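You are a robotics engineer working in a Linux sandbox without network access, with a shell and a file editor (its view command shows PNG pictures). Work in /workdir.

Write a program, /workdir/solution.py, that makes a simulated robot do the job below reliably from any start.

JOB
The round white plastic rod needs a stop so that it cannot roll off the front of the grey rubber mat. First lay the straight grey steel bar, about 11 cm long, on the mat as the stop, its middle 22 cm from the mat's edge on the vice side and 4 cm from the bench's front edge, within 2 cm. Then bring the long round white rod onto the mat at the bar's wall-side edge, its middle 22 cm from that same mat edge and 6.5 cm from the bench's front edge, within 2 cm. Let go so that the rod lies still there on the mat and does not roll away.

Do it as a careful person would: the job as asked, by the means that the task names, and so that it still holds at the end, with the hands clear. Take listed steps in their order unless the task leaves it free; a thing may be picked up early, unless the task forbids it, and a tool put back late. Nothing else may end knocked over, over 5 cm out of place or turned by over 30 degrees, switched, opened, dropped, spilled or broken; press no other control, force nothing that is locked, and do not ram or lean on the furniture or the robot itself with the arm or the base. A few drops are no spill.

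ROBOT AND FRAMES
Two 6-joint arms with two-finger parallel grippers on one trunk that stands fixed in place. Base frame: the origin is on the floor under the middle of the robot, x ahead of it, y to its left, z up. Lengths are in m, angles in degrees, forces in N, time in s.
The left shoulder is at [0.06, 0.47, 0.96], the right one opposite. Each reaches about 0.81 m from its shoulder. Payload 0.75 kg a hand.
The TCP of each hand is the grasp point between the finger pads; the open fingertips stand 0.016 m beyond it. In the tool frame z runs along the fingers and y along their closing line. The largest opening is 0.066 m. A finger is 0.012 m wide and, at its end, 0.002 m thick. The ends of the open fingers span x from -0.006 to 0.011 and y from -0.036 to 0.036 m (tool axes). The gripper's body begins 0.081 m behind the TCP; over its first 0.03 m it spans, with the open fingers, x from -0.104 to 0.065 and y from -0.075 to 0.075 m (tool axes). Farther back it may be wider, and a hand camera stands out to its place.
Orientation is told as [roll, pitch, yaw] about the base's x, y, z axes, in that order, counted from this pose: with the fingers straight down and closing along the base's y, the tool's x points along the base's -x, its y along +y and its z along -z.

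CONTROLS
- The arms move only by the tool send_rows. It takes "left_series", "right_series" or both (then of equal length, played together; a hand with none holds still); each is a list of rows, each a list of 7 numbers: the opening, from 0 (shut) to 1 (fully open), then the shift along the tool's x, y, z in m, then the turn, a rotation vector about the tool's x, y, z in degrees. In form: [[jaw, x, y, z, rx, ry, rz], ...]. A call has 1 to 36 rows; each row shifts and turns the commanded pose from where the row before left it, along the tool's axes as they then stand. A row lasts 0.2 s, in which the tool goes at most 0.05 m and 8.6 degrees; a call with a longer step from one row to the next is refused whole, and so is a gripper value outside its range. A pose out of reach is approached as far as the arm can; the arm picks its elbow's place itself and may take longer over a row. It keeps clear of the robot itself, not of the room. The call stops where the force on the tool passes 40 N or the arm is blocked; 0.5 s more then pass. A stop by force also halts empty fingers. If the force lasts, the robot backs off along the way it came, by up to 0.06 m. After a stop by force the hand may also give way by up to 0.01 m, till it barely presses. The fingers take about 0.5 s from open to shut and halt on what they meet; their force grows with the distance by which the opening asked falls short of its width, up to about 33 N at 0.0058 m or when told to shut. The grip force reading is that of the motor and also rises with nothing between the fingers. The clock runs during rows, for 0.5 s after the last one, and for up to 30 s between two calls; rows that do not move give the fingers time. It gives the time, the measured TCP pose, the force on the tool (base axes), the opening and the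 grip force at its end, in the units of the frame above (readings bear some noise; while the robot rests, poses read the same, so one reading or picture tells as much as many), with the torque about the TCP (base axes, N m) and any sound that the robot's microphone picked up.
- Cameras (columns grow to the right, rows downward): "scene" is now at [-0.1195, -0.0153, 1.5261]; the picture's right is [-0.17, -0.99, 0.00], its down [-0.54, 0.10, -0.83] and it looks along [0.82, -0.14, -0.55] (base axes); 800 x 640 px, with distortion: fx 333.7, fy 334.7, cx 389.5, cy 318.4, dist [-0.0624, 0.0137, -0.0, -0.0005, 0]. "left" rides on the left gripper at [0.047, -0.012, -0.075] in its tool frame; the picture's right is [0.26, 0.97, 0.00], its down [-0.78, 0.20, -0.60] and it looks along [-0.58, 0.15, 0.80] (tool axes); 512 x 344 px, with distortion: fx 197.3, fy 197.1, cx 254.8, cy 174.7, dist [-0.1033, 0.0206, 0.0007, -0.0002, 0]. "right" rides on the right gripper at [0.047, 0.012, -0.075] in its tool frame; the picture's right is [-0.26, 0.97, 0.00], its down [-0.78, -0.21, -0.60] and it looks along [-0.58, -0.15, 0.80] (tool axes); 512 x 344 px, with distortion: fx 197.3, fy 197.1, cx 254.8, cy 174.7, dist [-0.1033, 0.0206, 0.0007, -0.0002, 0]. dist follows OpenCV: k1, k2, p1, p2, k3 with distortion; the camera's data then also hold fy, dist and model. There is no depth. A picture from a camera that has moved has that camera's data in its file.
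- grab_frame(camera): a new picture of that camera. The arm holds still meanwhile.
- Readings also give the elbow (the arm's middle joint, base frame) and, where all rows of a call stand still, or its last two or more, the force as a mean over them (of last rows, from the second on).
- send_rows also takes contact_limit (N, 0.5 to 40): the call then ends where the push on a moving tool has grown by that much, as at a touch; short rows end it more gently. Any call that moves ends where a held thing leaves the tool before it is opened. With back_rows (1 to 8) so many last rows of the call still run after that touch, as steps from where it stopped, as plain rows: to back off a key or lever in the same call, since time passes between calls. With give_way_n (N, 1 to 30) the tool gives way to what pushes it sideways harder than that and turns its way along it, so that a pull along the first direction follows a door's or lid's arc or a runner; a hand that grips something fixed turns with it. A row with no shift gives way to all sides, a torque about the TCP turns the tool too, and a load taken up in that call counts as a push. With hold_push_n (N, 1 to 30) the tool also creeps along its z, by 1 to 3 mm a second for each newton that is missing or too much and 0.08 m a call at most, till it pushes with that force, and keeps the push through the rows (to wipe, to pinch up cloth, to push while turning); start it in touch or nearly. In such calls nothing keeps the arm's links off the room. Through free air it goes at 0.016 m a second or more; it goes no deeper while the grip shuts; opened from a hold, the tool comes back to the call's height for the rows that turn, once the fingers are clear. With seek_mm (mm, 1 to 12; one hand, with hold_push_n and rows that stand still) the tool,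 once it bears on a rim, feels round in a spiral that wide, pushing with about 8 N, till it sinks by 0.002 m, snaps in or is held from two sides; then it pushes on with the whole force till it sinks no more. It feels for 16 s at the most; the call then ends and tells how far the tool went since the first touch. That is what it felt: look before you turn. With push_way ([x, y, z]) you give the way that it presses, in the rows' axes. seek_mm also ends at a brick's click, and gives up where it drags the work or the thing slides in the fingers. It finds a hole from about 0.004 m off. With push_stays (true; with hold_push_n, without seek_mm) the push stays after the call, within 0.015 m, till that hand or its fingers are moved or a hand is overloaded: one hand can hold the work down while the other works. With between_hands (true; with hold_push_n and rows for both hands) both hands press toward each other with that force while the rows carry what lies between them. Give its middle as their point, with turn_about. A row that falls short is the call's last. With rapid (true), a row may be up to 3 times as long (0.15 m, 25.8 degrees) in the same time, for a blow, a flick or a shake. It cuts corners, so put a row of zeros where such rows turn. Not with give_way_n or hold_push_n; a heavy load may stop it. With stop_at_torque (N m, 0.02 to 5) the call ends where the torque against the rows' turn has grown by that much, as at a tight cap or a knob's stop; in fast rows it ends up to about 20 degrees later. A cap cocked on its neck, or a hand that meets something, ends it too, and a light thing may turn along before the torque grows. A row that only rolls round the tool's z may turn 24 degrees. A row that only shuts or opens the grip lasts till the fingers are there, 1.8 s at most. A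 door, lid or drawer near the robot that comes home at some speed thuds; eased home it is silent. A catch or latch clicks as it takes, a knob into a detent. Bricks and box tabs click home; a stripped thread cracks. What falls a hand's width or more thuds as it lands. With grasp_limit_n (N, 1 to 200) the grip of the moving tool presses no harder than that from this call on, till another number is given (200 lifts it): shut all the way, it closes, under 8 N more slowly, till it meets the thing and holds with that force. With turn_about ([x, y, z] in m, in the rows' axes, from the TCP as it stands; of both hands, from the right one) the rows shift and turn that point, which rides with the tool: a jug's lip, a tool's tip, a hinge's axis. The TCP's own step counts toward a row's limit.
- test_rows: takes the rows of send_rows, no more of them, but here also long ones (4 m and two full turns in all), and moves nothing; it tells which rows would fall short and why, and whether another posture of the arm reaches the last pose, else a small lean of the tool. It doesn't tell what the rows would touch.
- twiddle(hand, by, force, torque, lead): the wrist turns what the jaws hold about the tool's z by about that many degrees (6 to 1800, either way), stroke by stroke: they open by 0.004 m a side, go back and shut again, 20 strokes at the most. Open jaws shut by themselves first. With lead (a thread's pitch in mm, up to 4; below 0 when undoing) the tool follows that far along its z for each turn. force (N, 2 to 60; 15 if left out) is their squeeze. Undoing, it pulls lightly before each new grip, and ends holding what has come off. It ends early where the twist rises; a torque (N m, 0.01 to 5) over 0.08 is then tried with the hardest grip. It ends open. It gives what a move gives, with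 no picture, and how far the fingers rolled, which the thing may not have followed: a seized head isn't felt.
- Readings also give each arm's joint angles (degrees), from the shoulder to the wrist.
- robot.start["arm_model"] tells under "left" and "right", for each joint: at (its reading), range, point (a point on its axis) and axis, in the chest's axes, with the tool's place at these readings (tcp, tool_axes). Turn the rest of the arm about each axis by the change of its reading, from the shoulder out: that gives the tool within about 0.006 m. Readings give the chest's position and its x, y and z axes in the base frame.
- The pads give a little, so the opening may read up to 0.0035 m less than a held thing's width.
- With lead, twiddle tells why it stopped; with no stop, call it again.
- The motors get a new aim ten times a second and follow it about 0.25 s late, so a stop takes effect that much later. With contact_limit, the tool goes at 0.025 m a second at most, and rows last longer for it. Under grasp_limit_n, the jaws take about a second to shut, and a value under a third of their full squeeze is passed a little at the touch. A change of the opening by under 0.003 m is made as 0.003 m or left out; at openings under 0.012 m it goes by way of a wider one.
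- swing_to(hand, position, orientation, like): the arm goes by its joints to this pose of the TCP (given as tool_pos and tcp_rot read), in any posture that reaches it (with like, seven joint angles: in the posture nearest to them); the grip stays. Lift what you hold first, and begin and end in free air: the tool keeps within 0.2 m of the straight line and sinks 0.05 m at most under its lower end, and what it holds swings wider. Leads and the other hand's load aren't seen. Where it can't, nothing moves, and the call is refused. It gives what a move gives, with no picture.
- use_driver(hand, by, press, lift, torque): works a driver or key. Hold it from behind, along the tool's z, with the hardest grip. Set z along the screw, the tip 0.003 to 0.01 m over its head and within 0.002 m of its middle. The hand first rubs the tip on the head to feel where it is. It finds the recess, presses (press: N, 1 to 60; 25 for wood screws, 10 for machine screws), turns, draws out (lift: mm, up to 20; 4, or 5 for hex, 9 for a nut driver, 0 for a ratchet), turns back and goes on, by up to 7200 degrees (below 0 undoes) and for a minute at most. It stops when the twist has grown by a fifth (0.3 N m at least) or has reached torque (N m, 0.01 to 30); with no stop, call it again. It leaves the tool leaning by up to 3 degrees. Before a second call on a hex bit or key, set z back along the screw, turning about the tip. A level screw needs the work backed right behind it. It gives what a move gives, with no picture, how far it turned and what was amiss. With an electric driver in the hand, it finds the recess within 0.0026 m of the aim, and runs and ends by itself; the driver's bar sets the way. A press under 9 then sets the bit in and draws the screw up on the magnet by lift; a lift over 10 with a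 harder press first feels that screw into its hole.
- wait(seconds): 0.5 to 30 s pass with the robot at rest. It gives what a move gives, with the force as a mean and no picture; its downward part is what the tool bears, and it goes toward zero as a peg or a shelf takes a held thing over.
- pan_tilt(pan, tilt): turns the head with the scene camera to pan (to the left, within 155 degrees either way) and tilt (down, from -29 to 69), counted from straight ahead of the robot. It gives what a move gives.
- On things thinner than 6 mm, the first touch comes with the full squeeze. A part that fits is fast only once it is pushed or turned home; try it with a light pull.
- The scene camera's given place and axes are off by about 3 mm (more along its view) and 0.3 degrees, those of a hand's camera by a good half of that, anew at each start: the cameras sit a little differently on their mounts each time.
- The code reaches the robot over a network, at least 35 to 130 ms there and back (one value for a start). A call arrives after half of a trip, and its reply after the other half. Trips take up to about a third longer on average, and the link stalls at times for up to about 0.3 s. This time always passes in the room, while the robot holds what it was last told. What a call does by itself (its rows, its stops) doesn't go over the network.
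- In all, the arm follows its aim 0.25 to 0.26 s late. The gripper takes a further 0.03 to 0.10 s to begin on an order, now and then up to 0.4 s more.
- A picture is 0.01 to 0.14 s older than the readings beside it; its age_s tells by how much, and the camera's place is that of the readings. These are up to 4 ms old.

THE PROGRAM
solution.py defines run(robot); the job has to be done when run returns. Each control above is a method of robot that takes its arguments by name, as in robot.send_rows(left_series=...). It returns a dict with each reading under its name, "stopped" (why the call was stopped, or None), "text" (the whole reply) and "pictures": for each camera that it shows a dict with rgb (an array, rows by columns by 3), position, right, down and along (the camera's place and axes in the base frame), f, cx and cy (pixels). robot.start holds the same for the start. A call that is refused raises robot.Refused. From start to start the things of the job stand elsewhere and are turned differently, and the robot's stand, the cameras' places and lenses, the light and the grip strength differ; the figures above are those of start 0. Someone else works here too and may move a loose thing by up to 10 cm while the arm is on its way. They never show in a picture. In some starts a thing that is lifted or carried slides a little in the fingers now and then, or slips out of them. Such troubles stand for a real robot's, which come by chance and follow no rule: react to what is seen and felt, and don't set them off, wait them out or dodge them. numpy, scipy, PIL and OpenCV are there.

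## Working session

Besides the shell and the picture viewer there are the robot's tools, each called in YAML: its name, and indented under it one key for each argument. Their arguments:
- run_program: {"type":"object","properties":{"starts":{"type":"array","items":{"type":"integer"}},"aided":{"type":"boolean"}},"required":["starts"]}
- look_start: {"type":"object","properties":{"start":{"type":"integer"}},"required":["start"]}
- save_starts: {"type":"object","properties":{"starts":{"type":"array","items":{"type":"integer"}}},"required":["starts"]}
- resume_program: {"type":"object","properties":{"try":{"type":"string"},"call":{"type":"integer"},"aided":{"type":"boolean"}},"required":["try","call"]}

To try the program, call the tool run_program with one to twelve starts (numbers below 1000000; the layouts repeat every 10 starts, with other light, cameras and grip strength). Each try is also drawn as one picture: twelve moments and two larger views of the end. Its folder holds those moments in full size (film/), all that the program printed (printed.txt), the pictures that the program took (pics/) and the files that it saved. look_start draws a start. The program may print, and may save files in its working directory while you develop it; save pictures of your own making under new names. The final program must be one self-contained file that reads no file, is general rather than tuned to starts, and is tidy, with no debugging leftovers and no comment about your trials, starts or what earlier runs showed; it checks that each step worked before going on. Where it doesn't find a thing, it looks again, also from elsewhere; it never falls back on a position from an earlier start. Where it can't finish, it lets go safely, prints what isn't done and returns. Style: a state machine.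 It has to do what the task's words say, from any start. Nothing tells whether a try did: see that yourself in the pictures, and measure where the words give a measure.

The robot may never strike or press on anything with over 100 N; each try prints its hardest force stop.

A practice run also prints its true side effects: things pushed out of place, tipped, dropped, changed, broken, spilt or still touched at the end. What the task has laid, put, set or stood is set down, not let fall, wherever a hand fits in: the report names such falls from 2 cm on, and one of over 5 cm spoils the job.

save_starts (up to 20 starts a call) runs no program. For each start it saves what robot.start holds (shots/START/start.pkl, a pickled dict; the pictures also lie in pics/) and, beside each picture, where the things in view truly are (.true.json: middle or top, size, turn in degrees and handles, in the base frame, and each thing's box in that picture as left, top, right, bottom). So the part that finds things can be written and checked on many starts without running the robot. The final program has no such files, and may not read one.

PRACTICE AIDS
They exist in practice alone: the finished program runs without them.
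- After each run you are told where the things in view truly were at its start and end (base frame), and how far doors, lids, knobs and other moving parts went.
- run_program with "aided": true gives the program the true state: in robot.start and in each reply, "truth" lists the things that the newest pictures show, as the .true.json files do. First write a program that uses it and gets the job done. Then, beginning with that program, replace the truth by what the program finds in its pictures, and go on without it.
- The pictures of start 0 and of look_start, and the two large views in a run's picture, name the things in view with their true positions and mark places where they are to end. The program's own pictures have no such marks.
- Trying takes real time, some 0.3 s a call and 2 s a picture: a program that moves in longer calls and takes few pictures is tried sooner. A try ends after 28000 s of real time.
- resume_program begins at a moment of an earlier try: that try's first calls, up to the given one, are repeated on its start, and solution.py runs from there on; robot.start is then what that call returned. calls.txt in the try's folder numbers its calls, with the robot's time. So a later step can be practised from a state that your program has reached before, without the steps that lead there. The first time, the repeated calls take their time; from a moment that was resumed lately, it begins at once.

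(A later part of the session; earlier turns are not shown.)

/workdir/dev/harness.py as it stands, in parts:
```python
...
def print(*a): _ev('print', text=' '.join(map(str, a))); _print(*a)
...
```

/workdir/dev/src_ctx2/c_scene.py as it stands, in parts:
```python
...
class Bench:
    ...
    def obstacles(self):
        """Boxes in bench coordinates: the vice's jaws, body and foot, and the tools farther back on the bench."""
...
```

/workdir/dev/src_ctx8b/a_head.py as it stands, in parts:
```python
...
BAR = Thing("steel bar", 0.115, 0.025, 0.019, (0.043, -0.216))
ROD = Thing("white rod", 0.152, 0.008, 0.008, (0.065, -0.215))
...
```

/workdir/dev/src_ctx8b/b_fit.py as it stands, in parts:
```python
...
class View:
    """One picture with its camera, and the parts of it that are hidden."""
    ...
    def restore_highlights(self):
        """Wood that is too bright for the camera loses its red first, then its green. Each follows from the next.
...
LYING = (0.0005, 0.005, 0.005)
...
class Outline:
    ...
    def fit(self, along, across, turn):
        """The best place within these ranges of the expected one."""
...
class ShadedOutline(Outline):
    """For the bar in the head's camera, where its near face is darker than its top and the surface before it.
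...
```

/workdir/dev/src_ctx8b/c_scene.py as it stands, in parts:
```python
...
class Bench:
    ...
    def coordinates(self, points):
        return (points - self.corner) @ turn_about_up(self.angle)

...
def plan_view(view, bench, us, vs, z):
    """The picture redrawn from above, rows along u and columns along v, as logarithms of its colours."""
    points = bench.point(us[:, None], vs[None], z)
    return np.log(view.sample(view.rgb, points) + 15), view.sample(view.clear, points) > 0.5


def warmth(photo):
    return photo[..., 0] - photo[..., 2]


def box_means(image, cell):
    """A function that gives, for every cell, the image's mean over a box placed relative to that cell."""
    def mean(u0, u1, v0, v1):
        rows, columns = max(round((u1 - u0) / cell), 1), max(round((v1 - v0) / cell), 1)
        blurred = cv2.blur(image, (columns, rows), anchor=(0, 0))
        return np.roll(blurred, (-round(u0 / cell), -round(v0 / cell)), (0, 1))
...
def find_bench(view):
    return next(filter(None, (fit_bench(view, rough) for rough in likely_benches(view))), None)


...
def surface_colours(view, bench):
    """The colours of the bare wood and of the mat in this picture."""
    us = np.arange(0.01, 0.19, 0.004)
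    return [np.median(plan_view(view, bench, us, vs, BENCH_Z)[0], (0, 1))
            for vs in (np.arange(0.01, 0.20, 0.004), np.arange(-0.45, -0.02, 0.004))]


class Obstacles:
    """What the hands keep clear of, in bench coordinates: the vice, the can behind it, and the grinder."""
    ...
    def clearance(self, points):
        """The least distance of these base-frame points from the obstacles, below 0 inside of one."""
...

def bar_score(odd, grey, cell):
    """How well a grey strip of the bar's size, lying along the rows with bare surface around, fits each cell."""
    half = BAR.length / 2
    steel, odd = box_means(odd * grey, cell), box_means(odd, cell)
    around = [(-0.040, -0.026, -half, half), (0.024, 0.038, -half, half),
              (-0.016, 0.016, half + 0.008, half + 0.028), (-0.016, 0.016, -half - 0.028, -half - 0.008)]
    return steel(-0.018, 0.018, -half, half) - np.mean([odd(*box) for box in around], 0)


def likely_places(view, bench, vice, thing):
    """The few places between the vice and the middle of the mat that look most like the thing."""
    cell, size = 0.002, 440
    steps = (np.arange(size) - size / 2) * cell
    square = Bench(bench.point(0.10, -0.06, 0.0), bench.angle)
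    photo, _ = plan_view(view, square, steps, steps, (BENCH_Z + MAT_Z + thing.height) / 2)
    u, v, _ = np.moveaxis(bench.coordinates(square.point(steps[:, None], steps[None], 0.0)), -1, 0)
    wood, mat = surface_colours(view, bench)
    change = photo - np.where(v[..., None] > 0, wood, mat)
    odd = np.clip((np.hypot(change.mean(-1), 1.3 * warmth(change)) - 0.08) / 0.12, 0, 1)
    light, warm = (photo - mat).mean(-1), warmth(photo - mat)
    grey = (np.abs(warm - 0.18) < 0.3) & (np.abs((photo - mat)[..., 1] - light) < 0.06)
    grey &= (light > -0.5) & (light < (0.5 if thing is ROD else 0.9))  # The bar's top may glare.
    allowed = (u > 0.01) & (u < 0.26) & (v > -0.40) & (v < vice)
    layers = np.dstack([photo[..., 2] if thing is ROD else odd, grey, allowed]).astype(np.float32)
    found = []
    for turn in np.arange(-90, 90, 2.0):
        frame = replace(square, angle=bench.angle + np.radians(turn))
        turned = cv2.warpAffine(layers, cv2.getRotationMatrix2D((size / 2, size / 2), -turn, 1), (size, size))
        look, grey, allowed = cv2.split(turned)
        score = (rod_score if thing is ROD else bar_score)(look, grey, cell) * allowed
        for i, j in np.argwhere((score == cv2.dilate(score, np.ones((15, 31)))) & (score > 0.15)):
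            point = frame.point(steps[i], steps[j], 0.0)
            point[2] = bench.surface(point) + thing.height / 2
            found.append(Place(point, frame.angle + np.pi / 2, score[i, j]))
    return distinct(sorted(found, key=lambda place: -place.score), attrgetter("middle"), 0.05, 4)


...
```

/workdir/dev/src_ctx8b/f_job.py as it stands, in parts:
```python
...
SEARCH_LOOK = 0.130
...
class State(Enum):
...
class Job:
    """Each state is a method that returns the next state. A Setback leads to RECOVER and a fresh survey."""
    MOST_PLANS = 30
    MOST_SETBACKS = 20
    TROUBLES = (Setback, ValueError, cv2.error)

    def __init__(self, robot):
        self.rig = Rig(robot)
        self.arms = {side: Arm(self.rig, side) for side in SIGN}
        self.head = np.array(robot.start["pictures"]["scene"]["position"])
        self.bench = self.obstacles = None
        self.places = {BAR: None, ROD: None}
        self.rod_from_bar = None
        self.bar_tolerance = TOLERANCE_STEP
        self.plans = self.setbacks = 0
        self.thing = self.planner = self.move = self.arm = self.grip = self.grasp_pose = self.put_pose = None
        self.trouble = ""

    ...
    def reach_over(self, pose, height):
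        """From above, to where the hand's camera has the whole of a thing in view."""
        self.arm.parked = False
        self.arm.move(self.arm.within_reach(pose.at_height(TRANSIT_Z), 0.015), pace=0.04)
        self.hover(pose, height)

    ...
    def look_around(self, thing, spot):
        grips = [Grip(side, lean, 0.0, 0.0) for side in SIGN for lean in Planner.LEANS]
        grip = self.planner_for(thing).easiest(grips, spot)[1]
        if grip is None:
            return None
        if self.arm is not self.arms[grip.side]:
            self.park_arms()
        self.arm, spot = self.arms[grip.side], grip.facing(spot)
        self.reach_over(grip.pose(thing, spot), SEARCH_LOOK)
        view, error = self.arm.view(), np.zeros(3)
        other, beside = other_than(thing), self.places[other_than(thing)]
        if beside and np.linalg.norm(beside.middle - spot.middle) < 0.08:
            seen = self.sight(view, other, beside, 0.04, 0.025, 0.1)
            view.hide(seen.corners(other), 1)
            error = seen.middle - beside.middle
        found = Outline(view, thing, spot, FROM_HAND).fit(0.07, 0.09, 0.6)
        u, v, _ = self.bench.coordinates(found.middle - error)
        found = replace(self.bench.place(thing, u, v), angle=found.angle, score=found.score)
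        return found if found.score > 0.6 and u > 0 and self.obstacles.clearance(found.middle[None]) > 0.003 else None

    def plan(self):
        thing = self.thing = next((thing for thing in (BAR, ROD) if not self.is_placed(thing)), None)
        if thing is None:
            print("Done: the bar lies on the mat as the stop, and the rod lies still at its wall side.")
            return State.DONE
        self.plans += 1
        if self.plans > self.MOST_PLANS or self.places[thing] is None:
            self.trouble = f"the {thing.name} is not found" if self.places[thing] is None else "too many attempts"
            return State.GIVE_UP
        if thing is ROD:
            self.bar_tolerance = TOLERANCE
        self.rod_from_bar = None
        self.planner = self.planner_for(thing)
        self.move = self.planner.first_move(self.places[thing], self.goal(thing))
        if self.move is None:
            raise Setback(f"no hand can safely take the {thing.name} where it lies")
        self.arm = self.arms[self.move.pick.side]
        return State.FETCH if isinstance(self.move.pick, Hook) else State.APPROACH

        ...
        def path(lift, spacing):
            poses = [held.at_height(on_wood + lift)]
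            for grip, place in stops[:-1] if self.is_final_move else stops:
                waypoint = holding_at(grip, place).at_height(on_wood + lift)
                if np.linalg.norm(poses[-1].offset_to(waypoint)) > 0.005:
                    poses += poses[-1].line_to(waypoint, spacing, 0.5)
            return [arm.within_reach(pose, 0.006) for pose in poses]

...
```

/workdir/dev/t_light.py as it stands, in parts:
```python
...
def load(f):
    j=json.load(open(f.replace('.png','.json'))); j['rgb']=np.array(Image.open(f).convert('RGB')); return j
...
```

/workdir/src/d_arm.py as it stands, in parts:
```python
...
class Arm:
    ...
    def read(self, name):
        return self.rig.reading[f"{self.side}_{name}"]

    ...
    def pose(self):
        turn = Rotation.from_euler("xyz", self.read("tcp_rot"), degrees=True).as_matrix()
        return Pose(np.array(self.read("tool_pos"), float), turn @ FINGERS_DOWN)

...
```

View /workdir/pics/miss.png

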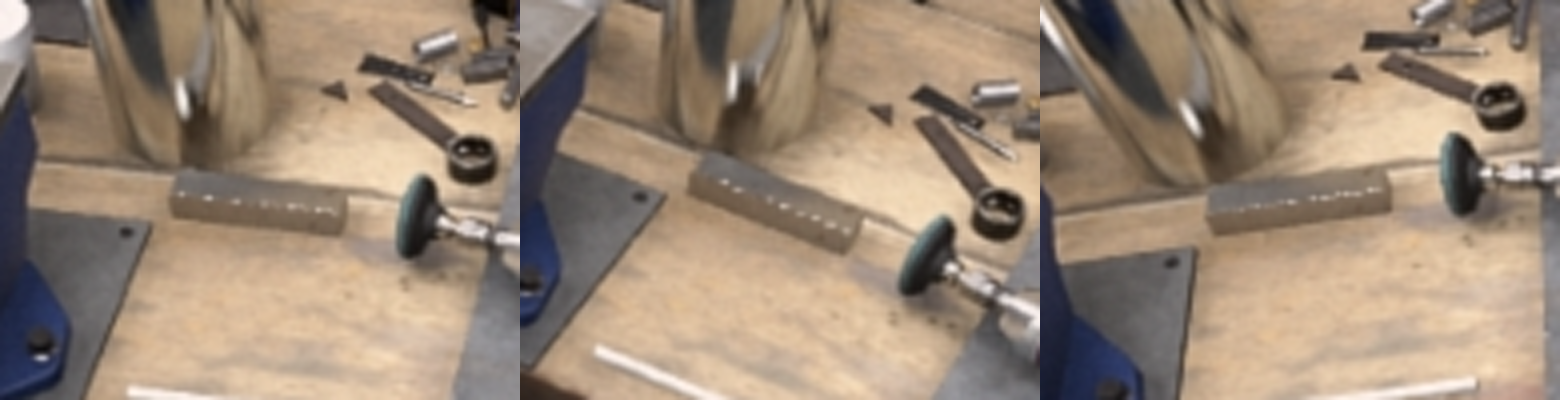

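View /workdir/pics/m.png

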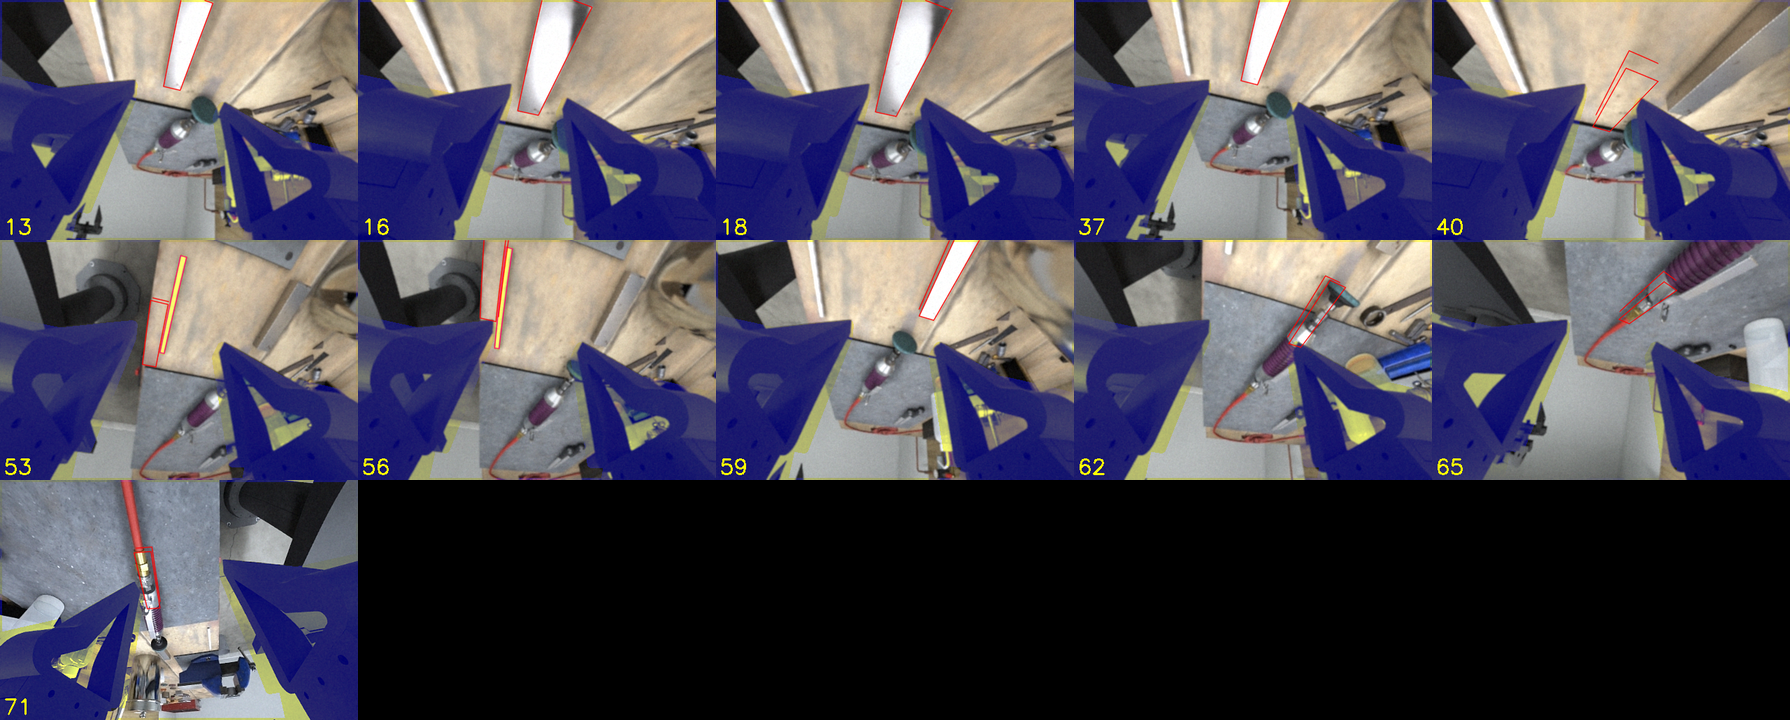

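```bash
cd /workdir && cat > dev/t_mask.py <<'E'
import sys,pickle,numpy as np,types,cv2
src=''.join(open('src/%s.py'%n).read() for n in 'a_head b_fit c_scene d_arm e_plan f_job'.split())
S=types.ModuleType('S'); sys.modules['S']=S; exec(src,S.__dict__)
np.set_printoptions(precision=2,suppress=True,linewidth=200)
f=sys.argv[1]; L=pickle.load(open(f+'/log.pkl','rb')); T=np.array([float(sys.argv[2]),float(sys.argv[3]),.889])
i=int(sys.argv[4]); pic=L[i][2]['pictures']['scene']; v=S.View(pic).restore_highlights(); b=S.find_bench(v)
us,vs=np.arange(0,.3,.002),np.arange(-.1,.3,.002)
photo,_=S.plan_view(v,b,us,vs,(.88+.888+.019)/2); wood,mat=S.surface_colours(v,b)
change=photo-np.where(vs[None,:,None]>0,wood,mat)
odd=np.clip((np.hypot(change.mean(-1),1.3*S.warmth(change))-.08)/.12,0,1)
light,warm=(photo-mat).mean(-1),S.warmth(photo-mat); gr=(photo-mat)[...,1]-light
ims=[np.exp(photo)-15]+[np.dstack([m*255.]*3) for m in (odd,np.abs(warm-.18)<.3,np.abs(gr)<.06,(light>-.5)&(light<.9))]
cv2.imwrite('pics/miss.png',cv2.resize(np.hstack([im[::-1,::-1] for im in ims])[...,::-1].clip(0,255).astype(np.uint8),None,fx=1.7,fy=1.7))
u,vv,_=b.coordinates(T); r=int(u/.002); c=int((vv+.1)/.002)
print('wood-mat',wood-mat); print('light',light[r-14:r+14,c-15:c+15].mean(1)); print('warm',warm[r-14:r+14,c-15:c+15].mean(1)); print('gr',gr[r-14:r+14,c-15:c+15].mean(1))
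E
python dev/t_mask.py runs/032_start134 .606 .268 46; cat dev/t_light.py dev/t_gain.py | head -80
```

```text
wood-mat [0.45 0.34 0.17]
light [-0.05 -0.17 -0.25 -0.27 -0.27 -0.26 -0.25 -0.24 -0.22 -0.2  -0.14 -0.07 -0.03 -0.03 -0.06 -0.09 -0.1  -0.11 -0.12 -0.12 -0.14 -0.15 -0.14 -0.09 -0.01  0.08  0.15  0.19]
warm [0.33 0.35 0.35 0.35 0.34 0.33 0.33 0.33 0.32 0.3  0.27 0.24 0.21 0.2  0.19 0.18 0.17 0.16 0.16 0.15 0.16 0.17 0.18 0.2  0.22 0.23 0.25 0.26]
gr [0.02 0.02 0.02 0.02 0.02 0.02 0.02 0.02 0.02 0.02 0.01 0.01 0.01 0.01 0.01 0.01 0.01 0.01 0.01 0.01 0.01 0.01 0.01 0.02 0.02 0.02 0.02 0.03]
import sys,glob,json,os,pickle; sys.path.insert(0,'dev')
exec(''.join(open(f'src/{n}.py').read() for n in('a_head','b_fit','c_scene')))
from PIL import Image
CORN={0:(.35,-.03),1:(.30,.32),3:(.30,.32),2:(.35,.27),5:(.35,.27),4:(.40,.12),6:(.40,.02),8:(.40,.02),7:(.25,.32),9:(.40,-.08)}
def load(f):
    j=json.load(open(f.replace('.png','.json'))); j['rgb']=np.array(Image.open(f).convert('RGB')); return j
def truebench(s): x,y=CORN[s%10]; return Bench(np.array([x,y-.006,0]),0.)
if __name__=='__main__':
    seen={}
    for d in sorted(glob.glob('runs/*_start*')):
        s=int(d.split('start')[1]); fs=sorted(glob.glob(d+'/pics/*_scene.png'))
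        if len(fs)>=3 and int(d[5:8])>=5: seen[s]=fs
    rows=[]
    for s,fs in seen.items():
        o=[]
        for f in fs[:3]:
            w,m=[np.exp(c)-15 for c in surface_colours(View(load(f)),truebench(s))]; o.append((w,m))
        rows.append((o[2][1][0],s,o))
    for _,s,o in sorted(rows,key=lambda r:r[0]): print(s,o[2][0].round().astype(int),o[2][1].round().astype(int),' matG',[int(x[1][1]) for x in o])
"""head survey under synthetic exposure; t_gain.py [target indices]"""
import sys,glob,json,os,pickle; sys.path.insert(0,'dev')
os.environ['OPENBLAS_NUM_THREADS']='1'
exec(open('dev/t_light.py').read().split("if __name__")[0])
from multiprocessing import Pool
cv2.setNumThreads(1)
TG=[None,(203,172,161),(215,184,170),(175,178,190),(150,175,198),(85,76,70),(70,84,98),(200,195,200)]
seen={}
for d in sorted(glob.glob('runs/*_start*')):
    s=int(d.split('start')[1]); fs=sorted(glob.glob(d+'/pics/*_scene.png'))
    if len(fs)>=3 and 13<=int(d[5:8]) and int(d[5:8]) not in(23,24,25) and s not in seen and int(fs[2][-13:-10])<16: seen[s]=fs[1:3]
def mk(p):
    v=View(p)
    if hasattr(v,'restore_highlights'): v.restore_highlights()
    return v
def one(a):
    s,t=a; ps=[load(f) for f in seen[s]]
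    if TG[t] is not None:
        m=np.exp(surface_colours(View(ps[1]),truebench(s))[1])-15
        for p in ps: p['rgb']=np.clip(p['rgb']*(np.array(TG[t])/m),0,255).round().astype(np.uint8)
    b0=find_bench(mk(ps[0])); v=mk(ps[1]); b=find_bench(v)
    if b is None: return dict(b0=b0 and b0.corner,b=None)
    o=Obstacles(v,b); bar=find_thing(v,b,o.vice,BAR); rod=find_thing(v,b,o.vice,ROD,behind=bar)
    pl=lambda p:p and (p.middle,p.angle,p.score)
    return dict(b0=b0 and b0.corner,b=(b.corner,b.angle),vice=o.vice,gr=o.grinder,bar=pl(bar),rod=pl(rod))
if __name__=='__main__':
    ts=[int(a) for a in sys.argv[1:] if a.isdigit()]; S=sorted(seen)
    if 'half' in sys.argv: S=S[::2]+[88]*(88 not in S[::2])
    ref=pickle.load(open('dev/gain_ref.pkl','rb')) if os.path.exists('dev/gain_ref.pkl') else {}
    for t in ts:
        with Pool(2) as p: O=dict(zip(S,p.map(one,[(s,t) for s in S],1)))
        if t==0 and 'ref' in sys.argv: ref=O; pickle.dump(O,open('dev/gain_ref.pkl','wb'))
        bad={k:[] for k in('b0','b','vice','gr','bar','barwrong','rod','rodwrong')}; sc={'bar':[],'rod':[]}
        for s,o in O.items():
            r=ref.get(s,o); tb=truebench(s).corner
            if o['b0'] is None or np.linalg.norm(o['b0']-tb)>.02: bad['b0'].append(s)
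            if o['b'] is None or np.linalg.norm(o['b'][0]-tb)>.012 or abs(o['b'][1])>.02: bad['b'].append(s); continue
            if abs(o['vice']-.222)>.01: bad['vice'].append((s,round(o['vice'],3)))
            if o['gr'] is None or np.linalg.norm(o['gr'][0]-(.15,-.09))>.02: bad['gr'].append(s)
            for k in('bar','rod'):
                if o[k] is None: bad[k].append(s); continue
                sc[k].append(o[k][2])
                if r.get(k) and np.linalg.norm(o[k][0]-r[k][0])>.005: bad[k+'wrong'].append((s,((o[k][0]-r[k][0])[:2]*1e3).round()))
        print(TG[t],len(S),{k:v for k,v in bad.items() if v},{k:np.percentile(v,[0,10,50]).round(2) for k,v in sc.items() if v},flush=True)
```

View /workdir/pics/miss.png

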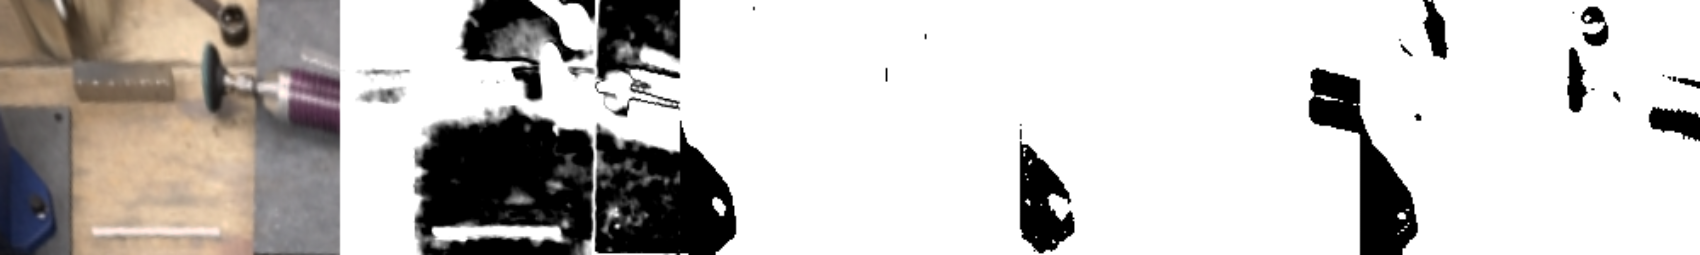

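```bash
cd /workdir && cat > dev/mk_heads.py <<'E'
"""collect one head picture per distinct bar place from the logs"""
import pickle,glob,numpy as np
out=[]
for f in sorted(glob.glob('runs/*_start*')):
    if int(f[5:8])<13: continue
    try: L=pickle.load(open(f+'/log.pkl','rb')); E=pickle.load(open(f+'/ev.pkl','rb'))
    except Exception: continue
    last=None
    for e in E:
        if e['kind']!='survey': continue
        p=e['places'].get('steel bar'); i=e['i']
        while i>=0 and not (L[i][0]=='grab_frame' and L[i][1]['camera']=='scene'): i-=1
        if p is None:
            if 'start134' in f:
                for j in (46,48,50): out.append(dict(f=f,i=j,pic=L[j][2]['pictures']['scene'],bar=(np.array([.606,.268,.889]),np.pi/2),uv=np.array([.206,.151])))
            else: print('none',f,e['i'])
            continue
        if last is not None and np.linalg.norm(p[0]-last)<.02: continue
        last=p[0]; out.append(dict(f=f,i=i,pic=L[i][2]['pictures']['scene'],bar=(p[0],p[1]),uv=(p[0]-e['corner'])[:2]))
pickle.dump(out,open('dev/heads.pkl','wb')); print(len(out),sum(o['uv'][0]>.15 for o in out))
print(np.round([o['uv']*1e3 for o in out if o['uv'][0]>.15]).astype(int).tolist())
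E
python dev/mk_heads.py; ls -la dev/heads.pkl; df -h /workdir | tail -1
```

```text
281 16
[[162, 130], [175, 129], [159, 135], [223, 106], [223, 106], [223, 107], [197, 110], [223, 104], [197, 110], [166, 135], [167, 146], [207, 139], [167, 140], [206, 151], [206, 151], [206, 151]]
-rw-r--r-- 1 agent agent 431801555 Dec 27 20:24 dev/heads.pkl
/dev/vda        252G  7.3G   74G   9% /
```

```bash
cd /workdir && cat > dev/t_heads.py <<'E'
"""bar candidates on all logged head pictures; t_heads.py [far] [step]"""
import sys,os; os.environ['OPENBLAS_NUM_THREADS']='1'
import pickle,numpy as np,types,cv2,time
from multiprocessing import Pool
cv2.setNumThreads(1)
D=next((a for a in sys.argv[1:] if os.path.isdir(a)),'src')
exec(''.join(open(f'{D}/{n}.py').read() for n in('a_head','b_fit','c_scene')))
H=pickle.load(open('dev/heads.pkl','rb'))
step=next((int(a) for a in sys.argv[1:] if a.isdigit()),1)
H=[h for k,h in enumerate(H) if h['uv'][0]>.15 or ('far' not in sys.argv and k%step==0)]
def one(k):
    h=H[k]; v=View(h['pic']).restore_highlights(); b=find_bench(v)
    if b is None: return None
    vice=Obstacles(v,b).vice; t=time.process_time(); out=[]
    for g in likely_places(v,b,vice,BAR):
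        p=ShadedOutline(v,BAR,g,LYING).fit(.02,.018,.55)
        out.append((np.linalg.norm((p.middle-h['bar'][0])[:2]),g.score,p.score,b.coordinates(p.middle)[:2]))
    return out,time.process_time()-t
if __name__=='__main__':
    with Pool(2) as p: R=p.map(one,range(len(H)),1)
    T=[];F=[]
    for h,r in zip(H,R):
        if r is None: print('no bench',h['f']); continue
        t=max([c for c in r[0] if c[0]<.008],key=lambda c:c[1]+c[2],default=(0,0,0,0)); f=max([c for c in r[0] if c[0]>=.008 and c[2]>.35],key=lambda c:c[1]+c[2],default=(0,0,0,np.zeros(2)))
        T.append(t[1]+t[2]);F.append(f[1]+f[2])
        if h['uv'][0]>.15 or T[-1]<1.0 or F[-1]>.88: print(h['f'][5:],h['i'],np.round(h['uv']*1e3),'true %.2f+%.2f'%t[1:3],'false %.2f+%.2f'%f[1:3],np.round(f[3]*1e3))
    print(len(T),'true',np.percentile(T,[0,2,10,50]).round(2),'false',np.percentile(F,[50,90,98,100]).round(2),'margin',np.percentile(np.array(T)-F,[0,2,10]).round(2),'t',np.mean([r[1] for r in R if r]))
E
time python dev/t_heads.py 2
```

```text
013_start23 21 [162. 130.] true 0.57+0.62 false 0.31+0.41 [160. 163.]
014_start30 21 [175. 129.] true 0.58+0.58 false 0.00+0.00 [0. 0.]
014_start36 22 [159. 135.] true 0.64+0.51 false 0.00+0.00 [0. 0.]
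014_start36 65 [ 34. -74.] true 0.56+0.43 false 0.00+0.00 [0. 0.]
014_start39 21 [223. 106.] true 0.46+0.60 false 0.00+0.00 [0. 0.]
015_start39 8 [223. 106.] true 0.40+0.59 false 0.00+0.00 [0. 0.]
015_start39 254 [93. 75.] true 0.80+0.56 false 0.42+0.47 [173.  -5.]
015_start39 434 [ 43. -77.] true 0.61+0.54 false 0.43+0.47 [173.  -6.]
015_start39 515 [  43. -110.] true 0.58+0.58 false 0.42+0.46 [173.  -6.]
015_start39 594 [  44. -286.] true 0.55+0.66 false 0.42+0.46 [173.  -5.]
016_start39 8 [223. 107.] true 0.47+0.57 false 0.50+0.38 [201.  48.]
016_start39 57 [197. 110.] true 0.53+0.58 false 0.00+0.00 [0. 0.]
017_start39 8 [223. 104.] true 0.48+0.57 false 0.50+0.37 [201.  48.]
017_start39 39 [197. 110.] true 0.53+0.58 false 0.00+0.00 [0. 0.]
018_start44 93 [  18. -215.] true 0.00+0.00 false 0.65+0.43 [  43. -216.]
018_start44 168 [  18. -213.] true 0.00+0.00 false 0.66+0.42 [  43. -217.]
018_start45 21 [ 61. 128.] true 0.88+0.56 false 0.33+0.58 [ 141. -182.]
027_start80 21 [166. 135.] true 0.55+0.53 false 0.00+0.00 [0. 0.]
030_start100 22 [167. 146.] true 0.66+0.58 false 0.00+0.00 [0. 0.]
030_start104 50 [  33. -127.] true 0.70+0.54 false 0.33+0.60 [ 137. -186.]
030_start104 100 [  35. -124.] true 0.74+0.55 false 0.32+0.60 [ 137. -185.]
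030_start107 21 [129. 112.] true 0.96+0.54 false 0.40+0.55 [ 138. -178.]
031_start113 53 [  44. -206.] true 0.88+0.66 false 0.35+0.59 [ 138. -179.]
031_start129 22 [207. 139.] true 0.56+0.54 false 0.00+0.00 [0. 0.]
031_start129 51 [167. 140.] true 0.59+0.54 false 0.40+0.36 [190.  53.]
032_start134 46 [206. 151.] true 0.35+0.48 false 0.38+0.38 [188.   8.]
032_start134 48 [206. 151.] true 0.00+0.00 false 0.37+0.37 [189.   7.]
032_start134 50 [206. 151.] true 0.36+0.37 false 0.38+0.38 [188.   8.]
032_start139 21 [128.  83.] true 0.74+0.53 false 0.52+0.48 [154.  15.]
150 true [0.   0.71 1.11 1.31] false [0.73 0.87 0.95 1.09] margin [-1.09 -0.05  0.33] t 2.254457704953333
real	3m12.130s
user	6m8.652s
sys	0m7.469s
```

```bash
cd /workdir && python - <<'E'
p='src/c_scene.py'; s=open(p).read()
def sub(a,b):
    global s
    assert s.count(a)==1,a; s=s.replace(a,b)
sub('''def bar_score(odd, grey, cell):
    """How well a grey strip of the bar's size, lying along the rows with bare surface around, fits each cell."""
    half = BAR.length / 2
    steel, odd = box_means(odd * grey, cell), box_means(odd, cell)
    around = [(-0.040, -0.026, -half, half), (0.024, 0.038, -half, half),
              (-0.016, 0.016, half + 0.008, half + 0.028), (-0.016, 0.016, -half - 0.028, -half - 0.008)]
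    return steel(-0.018, 0.018, -half, half) - np.mean([odd(*box) for box in around], 0)
''','''def bar_score(contrast, grey, cell):
    """How well a grey strip of the bar's size, lying along the rows with bare surface around, fits each cell.

    A second, higher threshold tells the bar from a surface that lies in shadow.
    """
    half = BAR.length / 2
    around = [(-0.040, -0.026, -half, half), (0.024, 0.038, -half, half),
              (-0.016, 0.016, half + 0.008, half + 0.028), (-0.016, 0.016, -half - 0.028, -half - 0.008)]
    scores = []
    for threshold in (0.08, 0.24):
        odd = np.clip((contrast - threshold) / 0.12, 0, 1)
        steel, odd = box_means(odd * grey, cell), box_means(odd, cell)
        scores.append(steel(-0.018, 0.018, -half, half) - np.mean([odd(*box) for box in around], 0))
    return np.max(scores, 0)
''')
sub('''    odd = np.clip((np.hypot(change.mean(-1), 1.3 * warmth(change)) - 0.08) / 0.12, 0, 1)
''','''    contrast = np.hypot(change.mean(-1), 1.3 * warmth(change))
''')
sub("photo[..., 2] if thing is ROD else odd,","photo[..., 2] if thing is ROD else contrast,")
open(p,'w').write(s)
E
time python dev/t_heads.py 2
```

```text
013_start23 21 [162. 130.] true 0.86+0.63 false 0.44+0.37 [113. 227.]
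013_start26 9 [111.  80.] true 0.73+0.58 false 0.46+0.45 [179. -10.]
013_start26 60 [ 37. -69.] true 0.70+0.47 false 0.51+0.45 [178. -10.]
013_start28 99 [  45. -217.] true 0.72+0.50 false 0.46+0.46 [174. -10.]
014_start30 21 [175. 129.] true 0.63+0.57 false 0.00+0.00 [0. 0.]
014_start36 22 [159. 135.] true 0.65+0.51 false 0.00+0.00 [0. 0.]
014_start39 21 [223. 106.] true 0.55+0.62 false 0.43+0.45 [202.  46.]
015_start39 8 [223. 106.] true 0.57+0.59 false 0.46+0.44 [200.  46.]
015_start39 254 [93. 75.] true 0.81+0.56 false 0.42+0.47 [173.  -5.]
015_start39 434 [ 43. -77.] true 0.63+0.54 false 0.46+0.47 [173.  -6.]
015_start39 515 [  43. -110.] true 0.59+0.58 false 0.46+0.47 [173.  -6.]
015_start39 594 [  44. -286.] true 0.56+0.66 false 0.46+0.46 [173.  -6.]
016_start39 8 [223. 107.] true 0.56+0.59 false 0.45+0.46 [201.  45.]
016_start39 57 [197. 110.] true 0.53+0.58 false 0.46+0.40 [193.  54.]
017_start39 8 [223. 104.] true 0.55+0.59 false 0.47+0.44 [202.  46.]
017_start39 39 [197. 110.] true 0.54+0.58 false 0.47+0.39 [194.  55.]
017_start39 124 [  45. -215.] true 0.55+0.61 false 0.45+0.46 [164.  -4.]
018_start44 93 [  18. -215.] true 0.00+0.00 false 0.66+0.44 [  43. -216.]
018_start44 168 [  18. -213.] true 0.00+0.00 false 0.66+0.42 [  43. -217.]
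018_start49 194 [  45. -215.] true 0.83+0.57 false 0.49+0.44 [173.  -6.]
019_start49 248 [  44. -213.] true 0.84+0.57 false 0.47+0.44 [172.  -8.]
019_start50 22 [138. 150.] true 0.66+0.58 false 0.50+0.44 [140. 157.]
019_start54 87 [  30. -128.] true 0.59+0.61 false 0.43+0.46 [190.   7.]
019_start59 45 [97. 67.] true 0.75+0.57 false 0.44+0.46 [175.  -8.]
020_start49 282 [ 75. -90.] true 0.69+0.45 false 0.45+0.44 [173.  -7.]
021_start49 209 [  45. -214.] true 0.85+0.55 false 0.48+0.43 [174. -13.]
021_start79 10 [130. 136.] true 0.85+0.54 false 0.43+0.47 [178.  -9.]
021_start79 89 [  46. -217.] true 0.78+0.49 false 0.48+0.48 [178.  -9.]
027_start80 21 [166. 135.] true 0.67+0.54 false 0.00+0.00 [0. 0.]
029_start92 21 [124. 147.] true 0.69+0.57 false 0.40+0.49 [192.  32.]
029_start99 71 [92. 98.] true 0.81+0.55 false 0.48+0.40 [166.  -4.]
030_start100 22 [167. 146.] true 0.67+0.58 false 0.43+0.40 [171. -11.]
030_start101 46 [124. 147.] true 0.69+0.58 false 0.42+0.47 [200.  22.]
031_start113 53 [  44. -206.] true 0.89+0.66 false 0.39+0.50 [197.  21.]
031_start115 52 [  41. -217.] true 0.85+0.61 false 0.43+0.47 [189.  33.]
031_start129 22 [207. 139.] true 0.74+0.55 false 0.00+0.00 [0. 0.]
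031_start129 51 [167. 140.] true 0.66+0.54 false 0.00+0.00 [0. 0.]
032_start129 22 [ 74. 119.] true 0.79+0.62 false 0.40+0.49 [193.   2.]
032_start129 181 [  43. -216.] true 0.64+0.61 false 0.44+0.49 [177.  -6.]
032_start134 46 [206. 151.] true 0.79+0.59 false 0.39+0.38 [188.   8.]
032_start134 48 [206. 151.] true 0.78+0.60 false 0.43+0.46 [190.   5.]
032_start134 50 [206. 151.] true 0.80+0.58 false 0.38+0.38 [188.   8.]
032_start139 21 [128.  83.] true 0.74+0.53 false 0.54+0.48 [154.  15.]
032_start139 103 [  48. -207.] true 0.81+0.54 false 0.46+0.46 [172.  -6.]
032_start149 219 [  50. -218.] true 0.74+0.62 false 0.42+0.48 [178.  -7.]
150 true [0.   1.07 1.16 1.33] false [0.81 0.91 0.97 1.09] margin [-1.09  0.23  0.28] t 2.9160642000733334
real	4m4.368s
user	7m51.642s
sys	0m6.211s
```

```bash
cd /workdir && python - <<'E'
p='src/f_job.py'; s=open(p).read()
def sub(a,b):
    global s
    assert s.count(a)==1,a; s=s.replace(a,b)
sub('''    MOST_SETBACKS = 20
''','''    MOST_SETBACKS = 20
    MOST_MISSES = 3
''')
sub('''        self.plans = self.setbacks = 0
''','''        self.plans = self.setbacks = self.misses = 0
''')
sub('''        self.reach_over(grip.pose(thing, spot), SEARCH_LOOK)
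''','''        self.reach_over(grip.pose(thing, spot), SEARCH_LOOK - 0.02 * self.misses)
''')
sub('''        return found if found.score > 0.6 and u > 0 and self.obstacles.clearance(found.middle[None]) > 0.003 else None
''','''        lies_free = u > 0.7 * thing.width and self.obstacles.clearance(found.middle[None]) > 0.003
        return found if found.score > 0.5 and lies_free else None
''')
sub('''        self.plans += 1
        if self.plans > self.MOST_PLANS or self.places[thing] is None:
            self.trouble = f"the {thing.name} is not found" if self.places[thing] is None else "too many attempts"
            return State.GIVE_UP
''','''        if self.places[thing] is None:
            self.misses += 1
            self.trouble = f"the {thing.name} is not found"
            return State.SURVEY if self.misses < self.MOST_MISSES else State.GIVE_UP
        self.plans += 1
        if self.plans > self.MOST_PLANS:
            self.trouble = "too many attempts"
            return State.GIVE_UP
''')
open(p,'w').write(s)
E
awk 'length>120' src/*.py; (timeout 3000 python dev/t_gain.py 0 1 2 3 4 5 6 7 half > dev/gain8.txt 2>&1 &) ; python dev/rep.py runs/032_start149 | grep -v ' fit ' | cut -c1-170
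```

```text
9   survey [  0.9  -8.0] | bar [127.8 135.4] -89.0 s1.36 | rod [ 49.3 123.9] -89.5 s1.73
9   >> steel bar left off 0.00 lean 34 tilt -6 -10 to [0.094 0.07 ]
29   >> CARRY: the left arm was stopped: stopped in row 7 (left hand): the held thing left the tool; the commanded pose is now the measured one
35   survey [  0.8  -8.0] | bar [ 96.1 103.3] -91.9 s1.34 | rod [ 49.3 123.9] -89.5 s1.74
35   >> steel bar right off 0.00 lean 34 tilt 10 0 to [ 0.043 -0.216]
56   >> CARRY: the right arm was stopped: stopped in row 2 (right hand): the force on the tool passed its limit at 40 N (the readings are from after the stop); the comman
69   survey [  0.8  -8.0] | bar [ 94.2 101.5] -91.9 s1.33 | rod [ 49.3 123.7] -89.6 s1.74
69   >> steel bar right off 0.00 lean 36 tilt 10 0 to [ 0.043 -0.216]
92   >> CARRY: the right arm was stopped: stopped in row 2 (right hand): the force on the tool passed its limit at 40 N (the readings are from after the stop); the comman
108   survey [  0.9  -8.0] | bar [ 95.6 102.9] -90.3 s1.33 | rod [ 49.2 123.9] -89.6 s1.74
108   >> steel bar right off 0.04 lean 28 tilt 10 3 to [0.094 0.069]
147   survey [  0.8  -8.0] | bar [ 97.7  71.7] -91.8 s1.35 | rod [ 49.2 123.8] -89.6 s1.73
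147   >> steel bar right off 0.00 lean 32 tilt 10 0 to [ 0.043 -0.216]
166   >> CARRY: the right arm was stopped: stopped in row 5 (right hand): the held thing left the tool; the commanded pose is now the measured one
172   survey [  0.8  -8.0] | bar [100.9  71.8] -92.0 s1.34 | rod [ 49.3 123.8] -89.6 s1.73
172   >> steel bar right off 0.00 lean 34 tilt 10 0 to [ 0.043 -0.216]
219   survey [  0.8  -8.0] | bar [ 50.2 -217.5] -90.8 s1.35 | rod [ 49.2 123.8] -89.6 s1.73
219   >> steel bar right off 0.00 lean 0 tilt 0 0 to [ 0.043 -0.216]
239   >> CARRY: the right arm was stopped: stopped in row 4 (right hand): the held thing left the tool; the commanded pose is now the measured one
245   survey [  0.9  -8.0] | bar [ 49.1 -218.0] -91.0 s1.37 | rod [ 49.2 123.8] -89.6 s1.73
245   >> white rod right off 0.02 lean 24 tilt 6 3 to [ 0.065 -0.215]
318   survey [  0.8  -8.0] | bar [ 51.4 -217.8] -91.3 s1.31 | rod [ 78.4 -217.5] -91.3 s1.67
318   >> Done: the bar lies on the mat as the stop, and the rod lies still at its wall side.
calls 319 time 473.1
```

View /workdir/runs/032_start149/film.png

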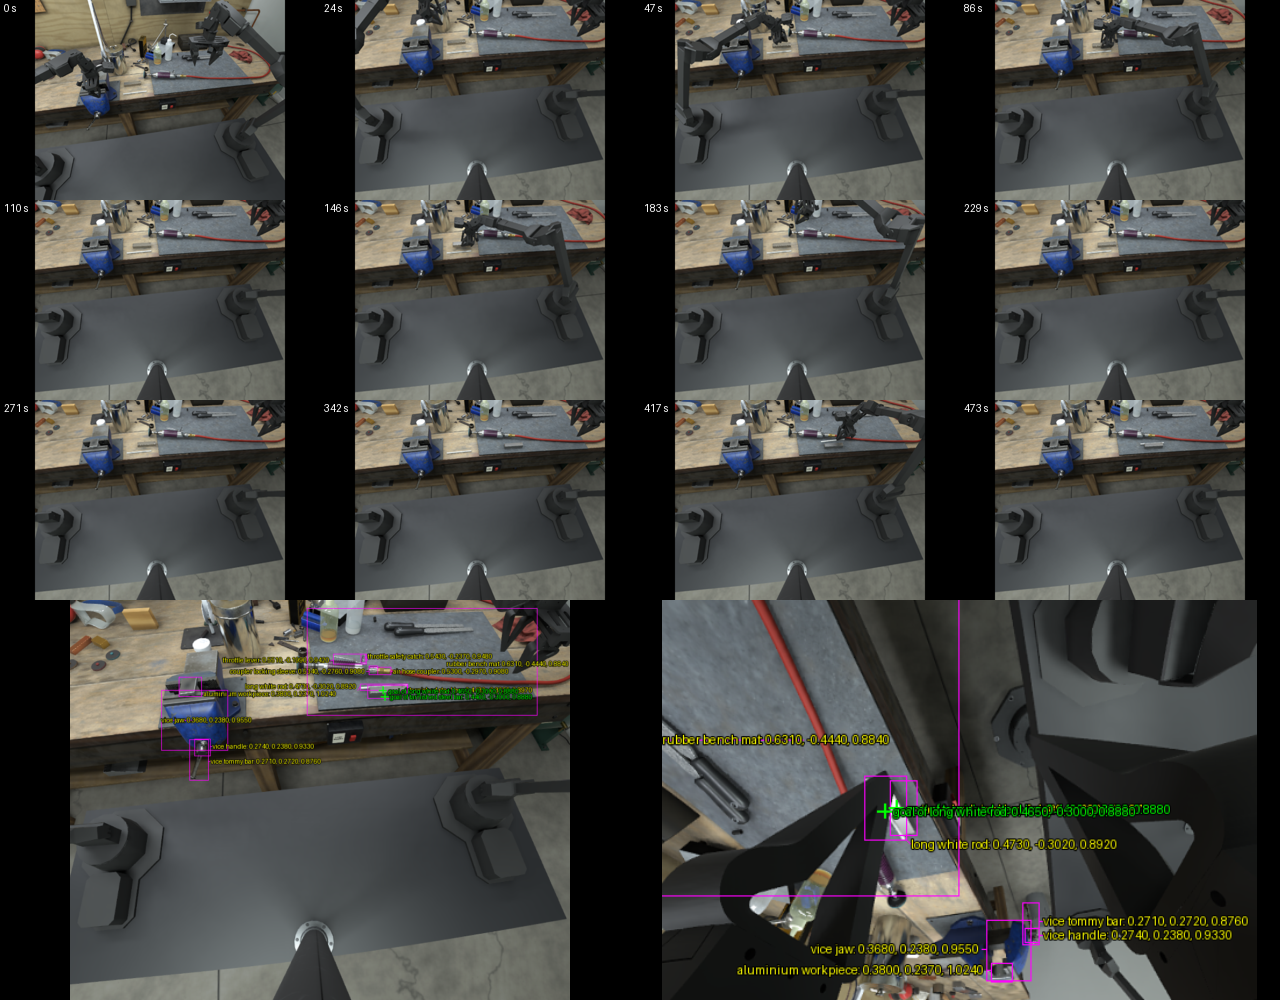

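```bash
cd /workdir && python - <<'E'
import pickle,numpy as np,cv2
ims=[]
for f in ('032_start149','032_start139','032_start129'):
    L=pickle.load(open(f'runs/{f}/log.pkl','rb'))
    print(f)
    for i in range(0,5):
        n,k,o=L[i]
        print('  ',i,n,[ (a,len(b)) if isinstance(b,list) else a for a,b in k.items()],o['time'],o['left_tool_pos'],o['left_tcp_rot'],o['left_contact_force'],o['left_grip_width'])
    im=cv2.imread(f'runs/{f}/pics/000_scene.png'); l=cv2.imread(f'runs/{f}/pics/000_left.png')
    ims.append(np.vstack([cv2.resize(im[140:440,0:400],(512,384)),l]))
cv2.imwrite('pics/a.png',np.hstack(ims))
E
```

```text
032_start149
   0 start [] 0.0 [0.3392, 0.2, 1.0463] [1.9, -4.9, -78.6] [-10.4, 6.5, -6.3] 0.066
   1 send_rows [('left_series', 5)] 1.6 [0.3381, 0.201, 1.117] [2.6, -5.8, -78.9] [-10.1, 8.4, -10.8] 0.066
   2 send_rows [('left_series', 9)] 4.0 [0.2777, 0.4708, 1.1434] [1.1, -0.7, -89.6] [10.6, -0.9, 6.0] 0.066
   3 swing_to ['hand', ('position', 3), ('orientation', 3)] 4.8 [0.2797, 0.4704, 1.1407] [0.4, -0.1, -90.1] [-0.2, 1.9, 3.1] 0.066
   4 send_rows [('right_series', 20)] 9.4 [0.2802, 0.4701, 1.1394] [0.0, -0.1, -90.1] [-2.5, 0.6, -0.6] 0.066
032_start139
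   0 start [] 0.0 [0.3509, 0.2005, 1.0498] [2.4, -7.7, -77.1] [-9.9, 5.7, -7.4] 0.0659
   1 send_rows [('left_series', 5)] 1.8 [0.3496, 0.2011, 1.1177] [2.9, -8.5, -77.2] [-10.7, 9.5, -11.0] 0.0659
   2 send_rows [('left_series', 9)] 4.2 [0.279, 0.4703, 1.1445] [1.4, -0.8, -89.8] [10.1, -1.6, 5.9] 0.0659
   3 swing_to ['hand', ('position', 3), ('orientation', 3)] 5.0 [0.28, 0.4705, 1.1411] [0.4, -0.2, -89.8] [-0.2, 1.8, 4.1] 0.0659
   4 send_rows [('right_series', 20)] 9.7 [0.2798, 0.4704, 1.1397] [0.1, -0.2, -89.8] [-0.2, 0.5, 2.6] 0.0659
032_start129
   0 start [] 0.0 [0.3723, 0.1605, 1.0455] [7.4, -16.3, -79.4] [-10.3, 6.1, -6.9] 0.0659
   1 send_rows [('left_series', 5)] 1.6 [0.3717, 0.1595, 1.1193] [8.0, -17.4, -79.9] [-10.4, 9.5, -10.5] 0.0659
   2 send_rows [('left_series', 11)] 4.4 [0.2792, 0.4694, 1.1429] [1.3, -0.7, -89.8] [10.6, -1.6, 6.5] 0.0659
   3 swing_to ['hand', ('position', 3), ('orientation', 3)] 5.2 [0.2798, 0.4704, 1.1403] [0.3, 0.0, -89.8] [-1.1, 2.0, 2.8] 0.0659
   4 send_rows [('right_series', 20)] 9.8 [0.2794, 0.4703, 1.1396] [0.0, 0.0, -89.9] [-1.7, 1.2, 1.3] 0.0659
```

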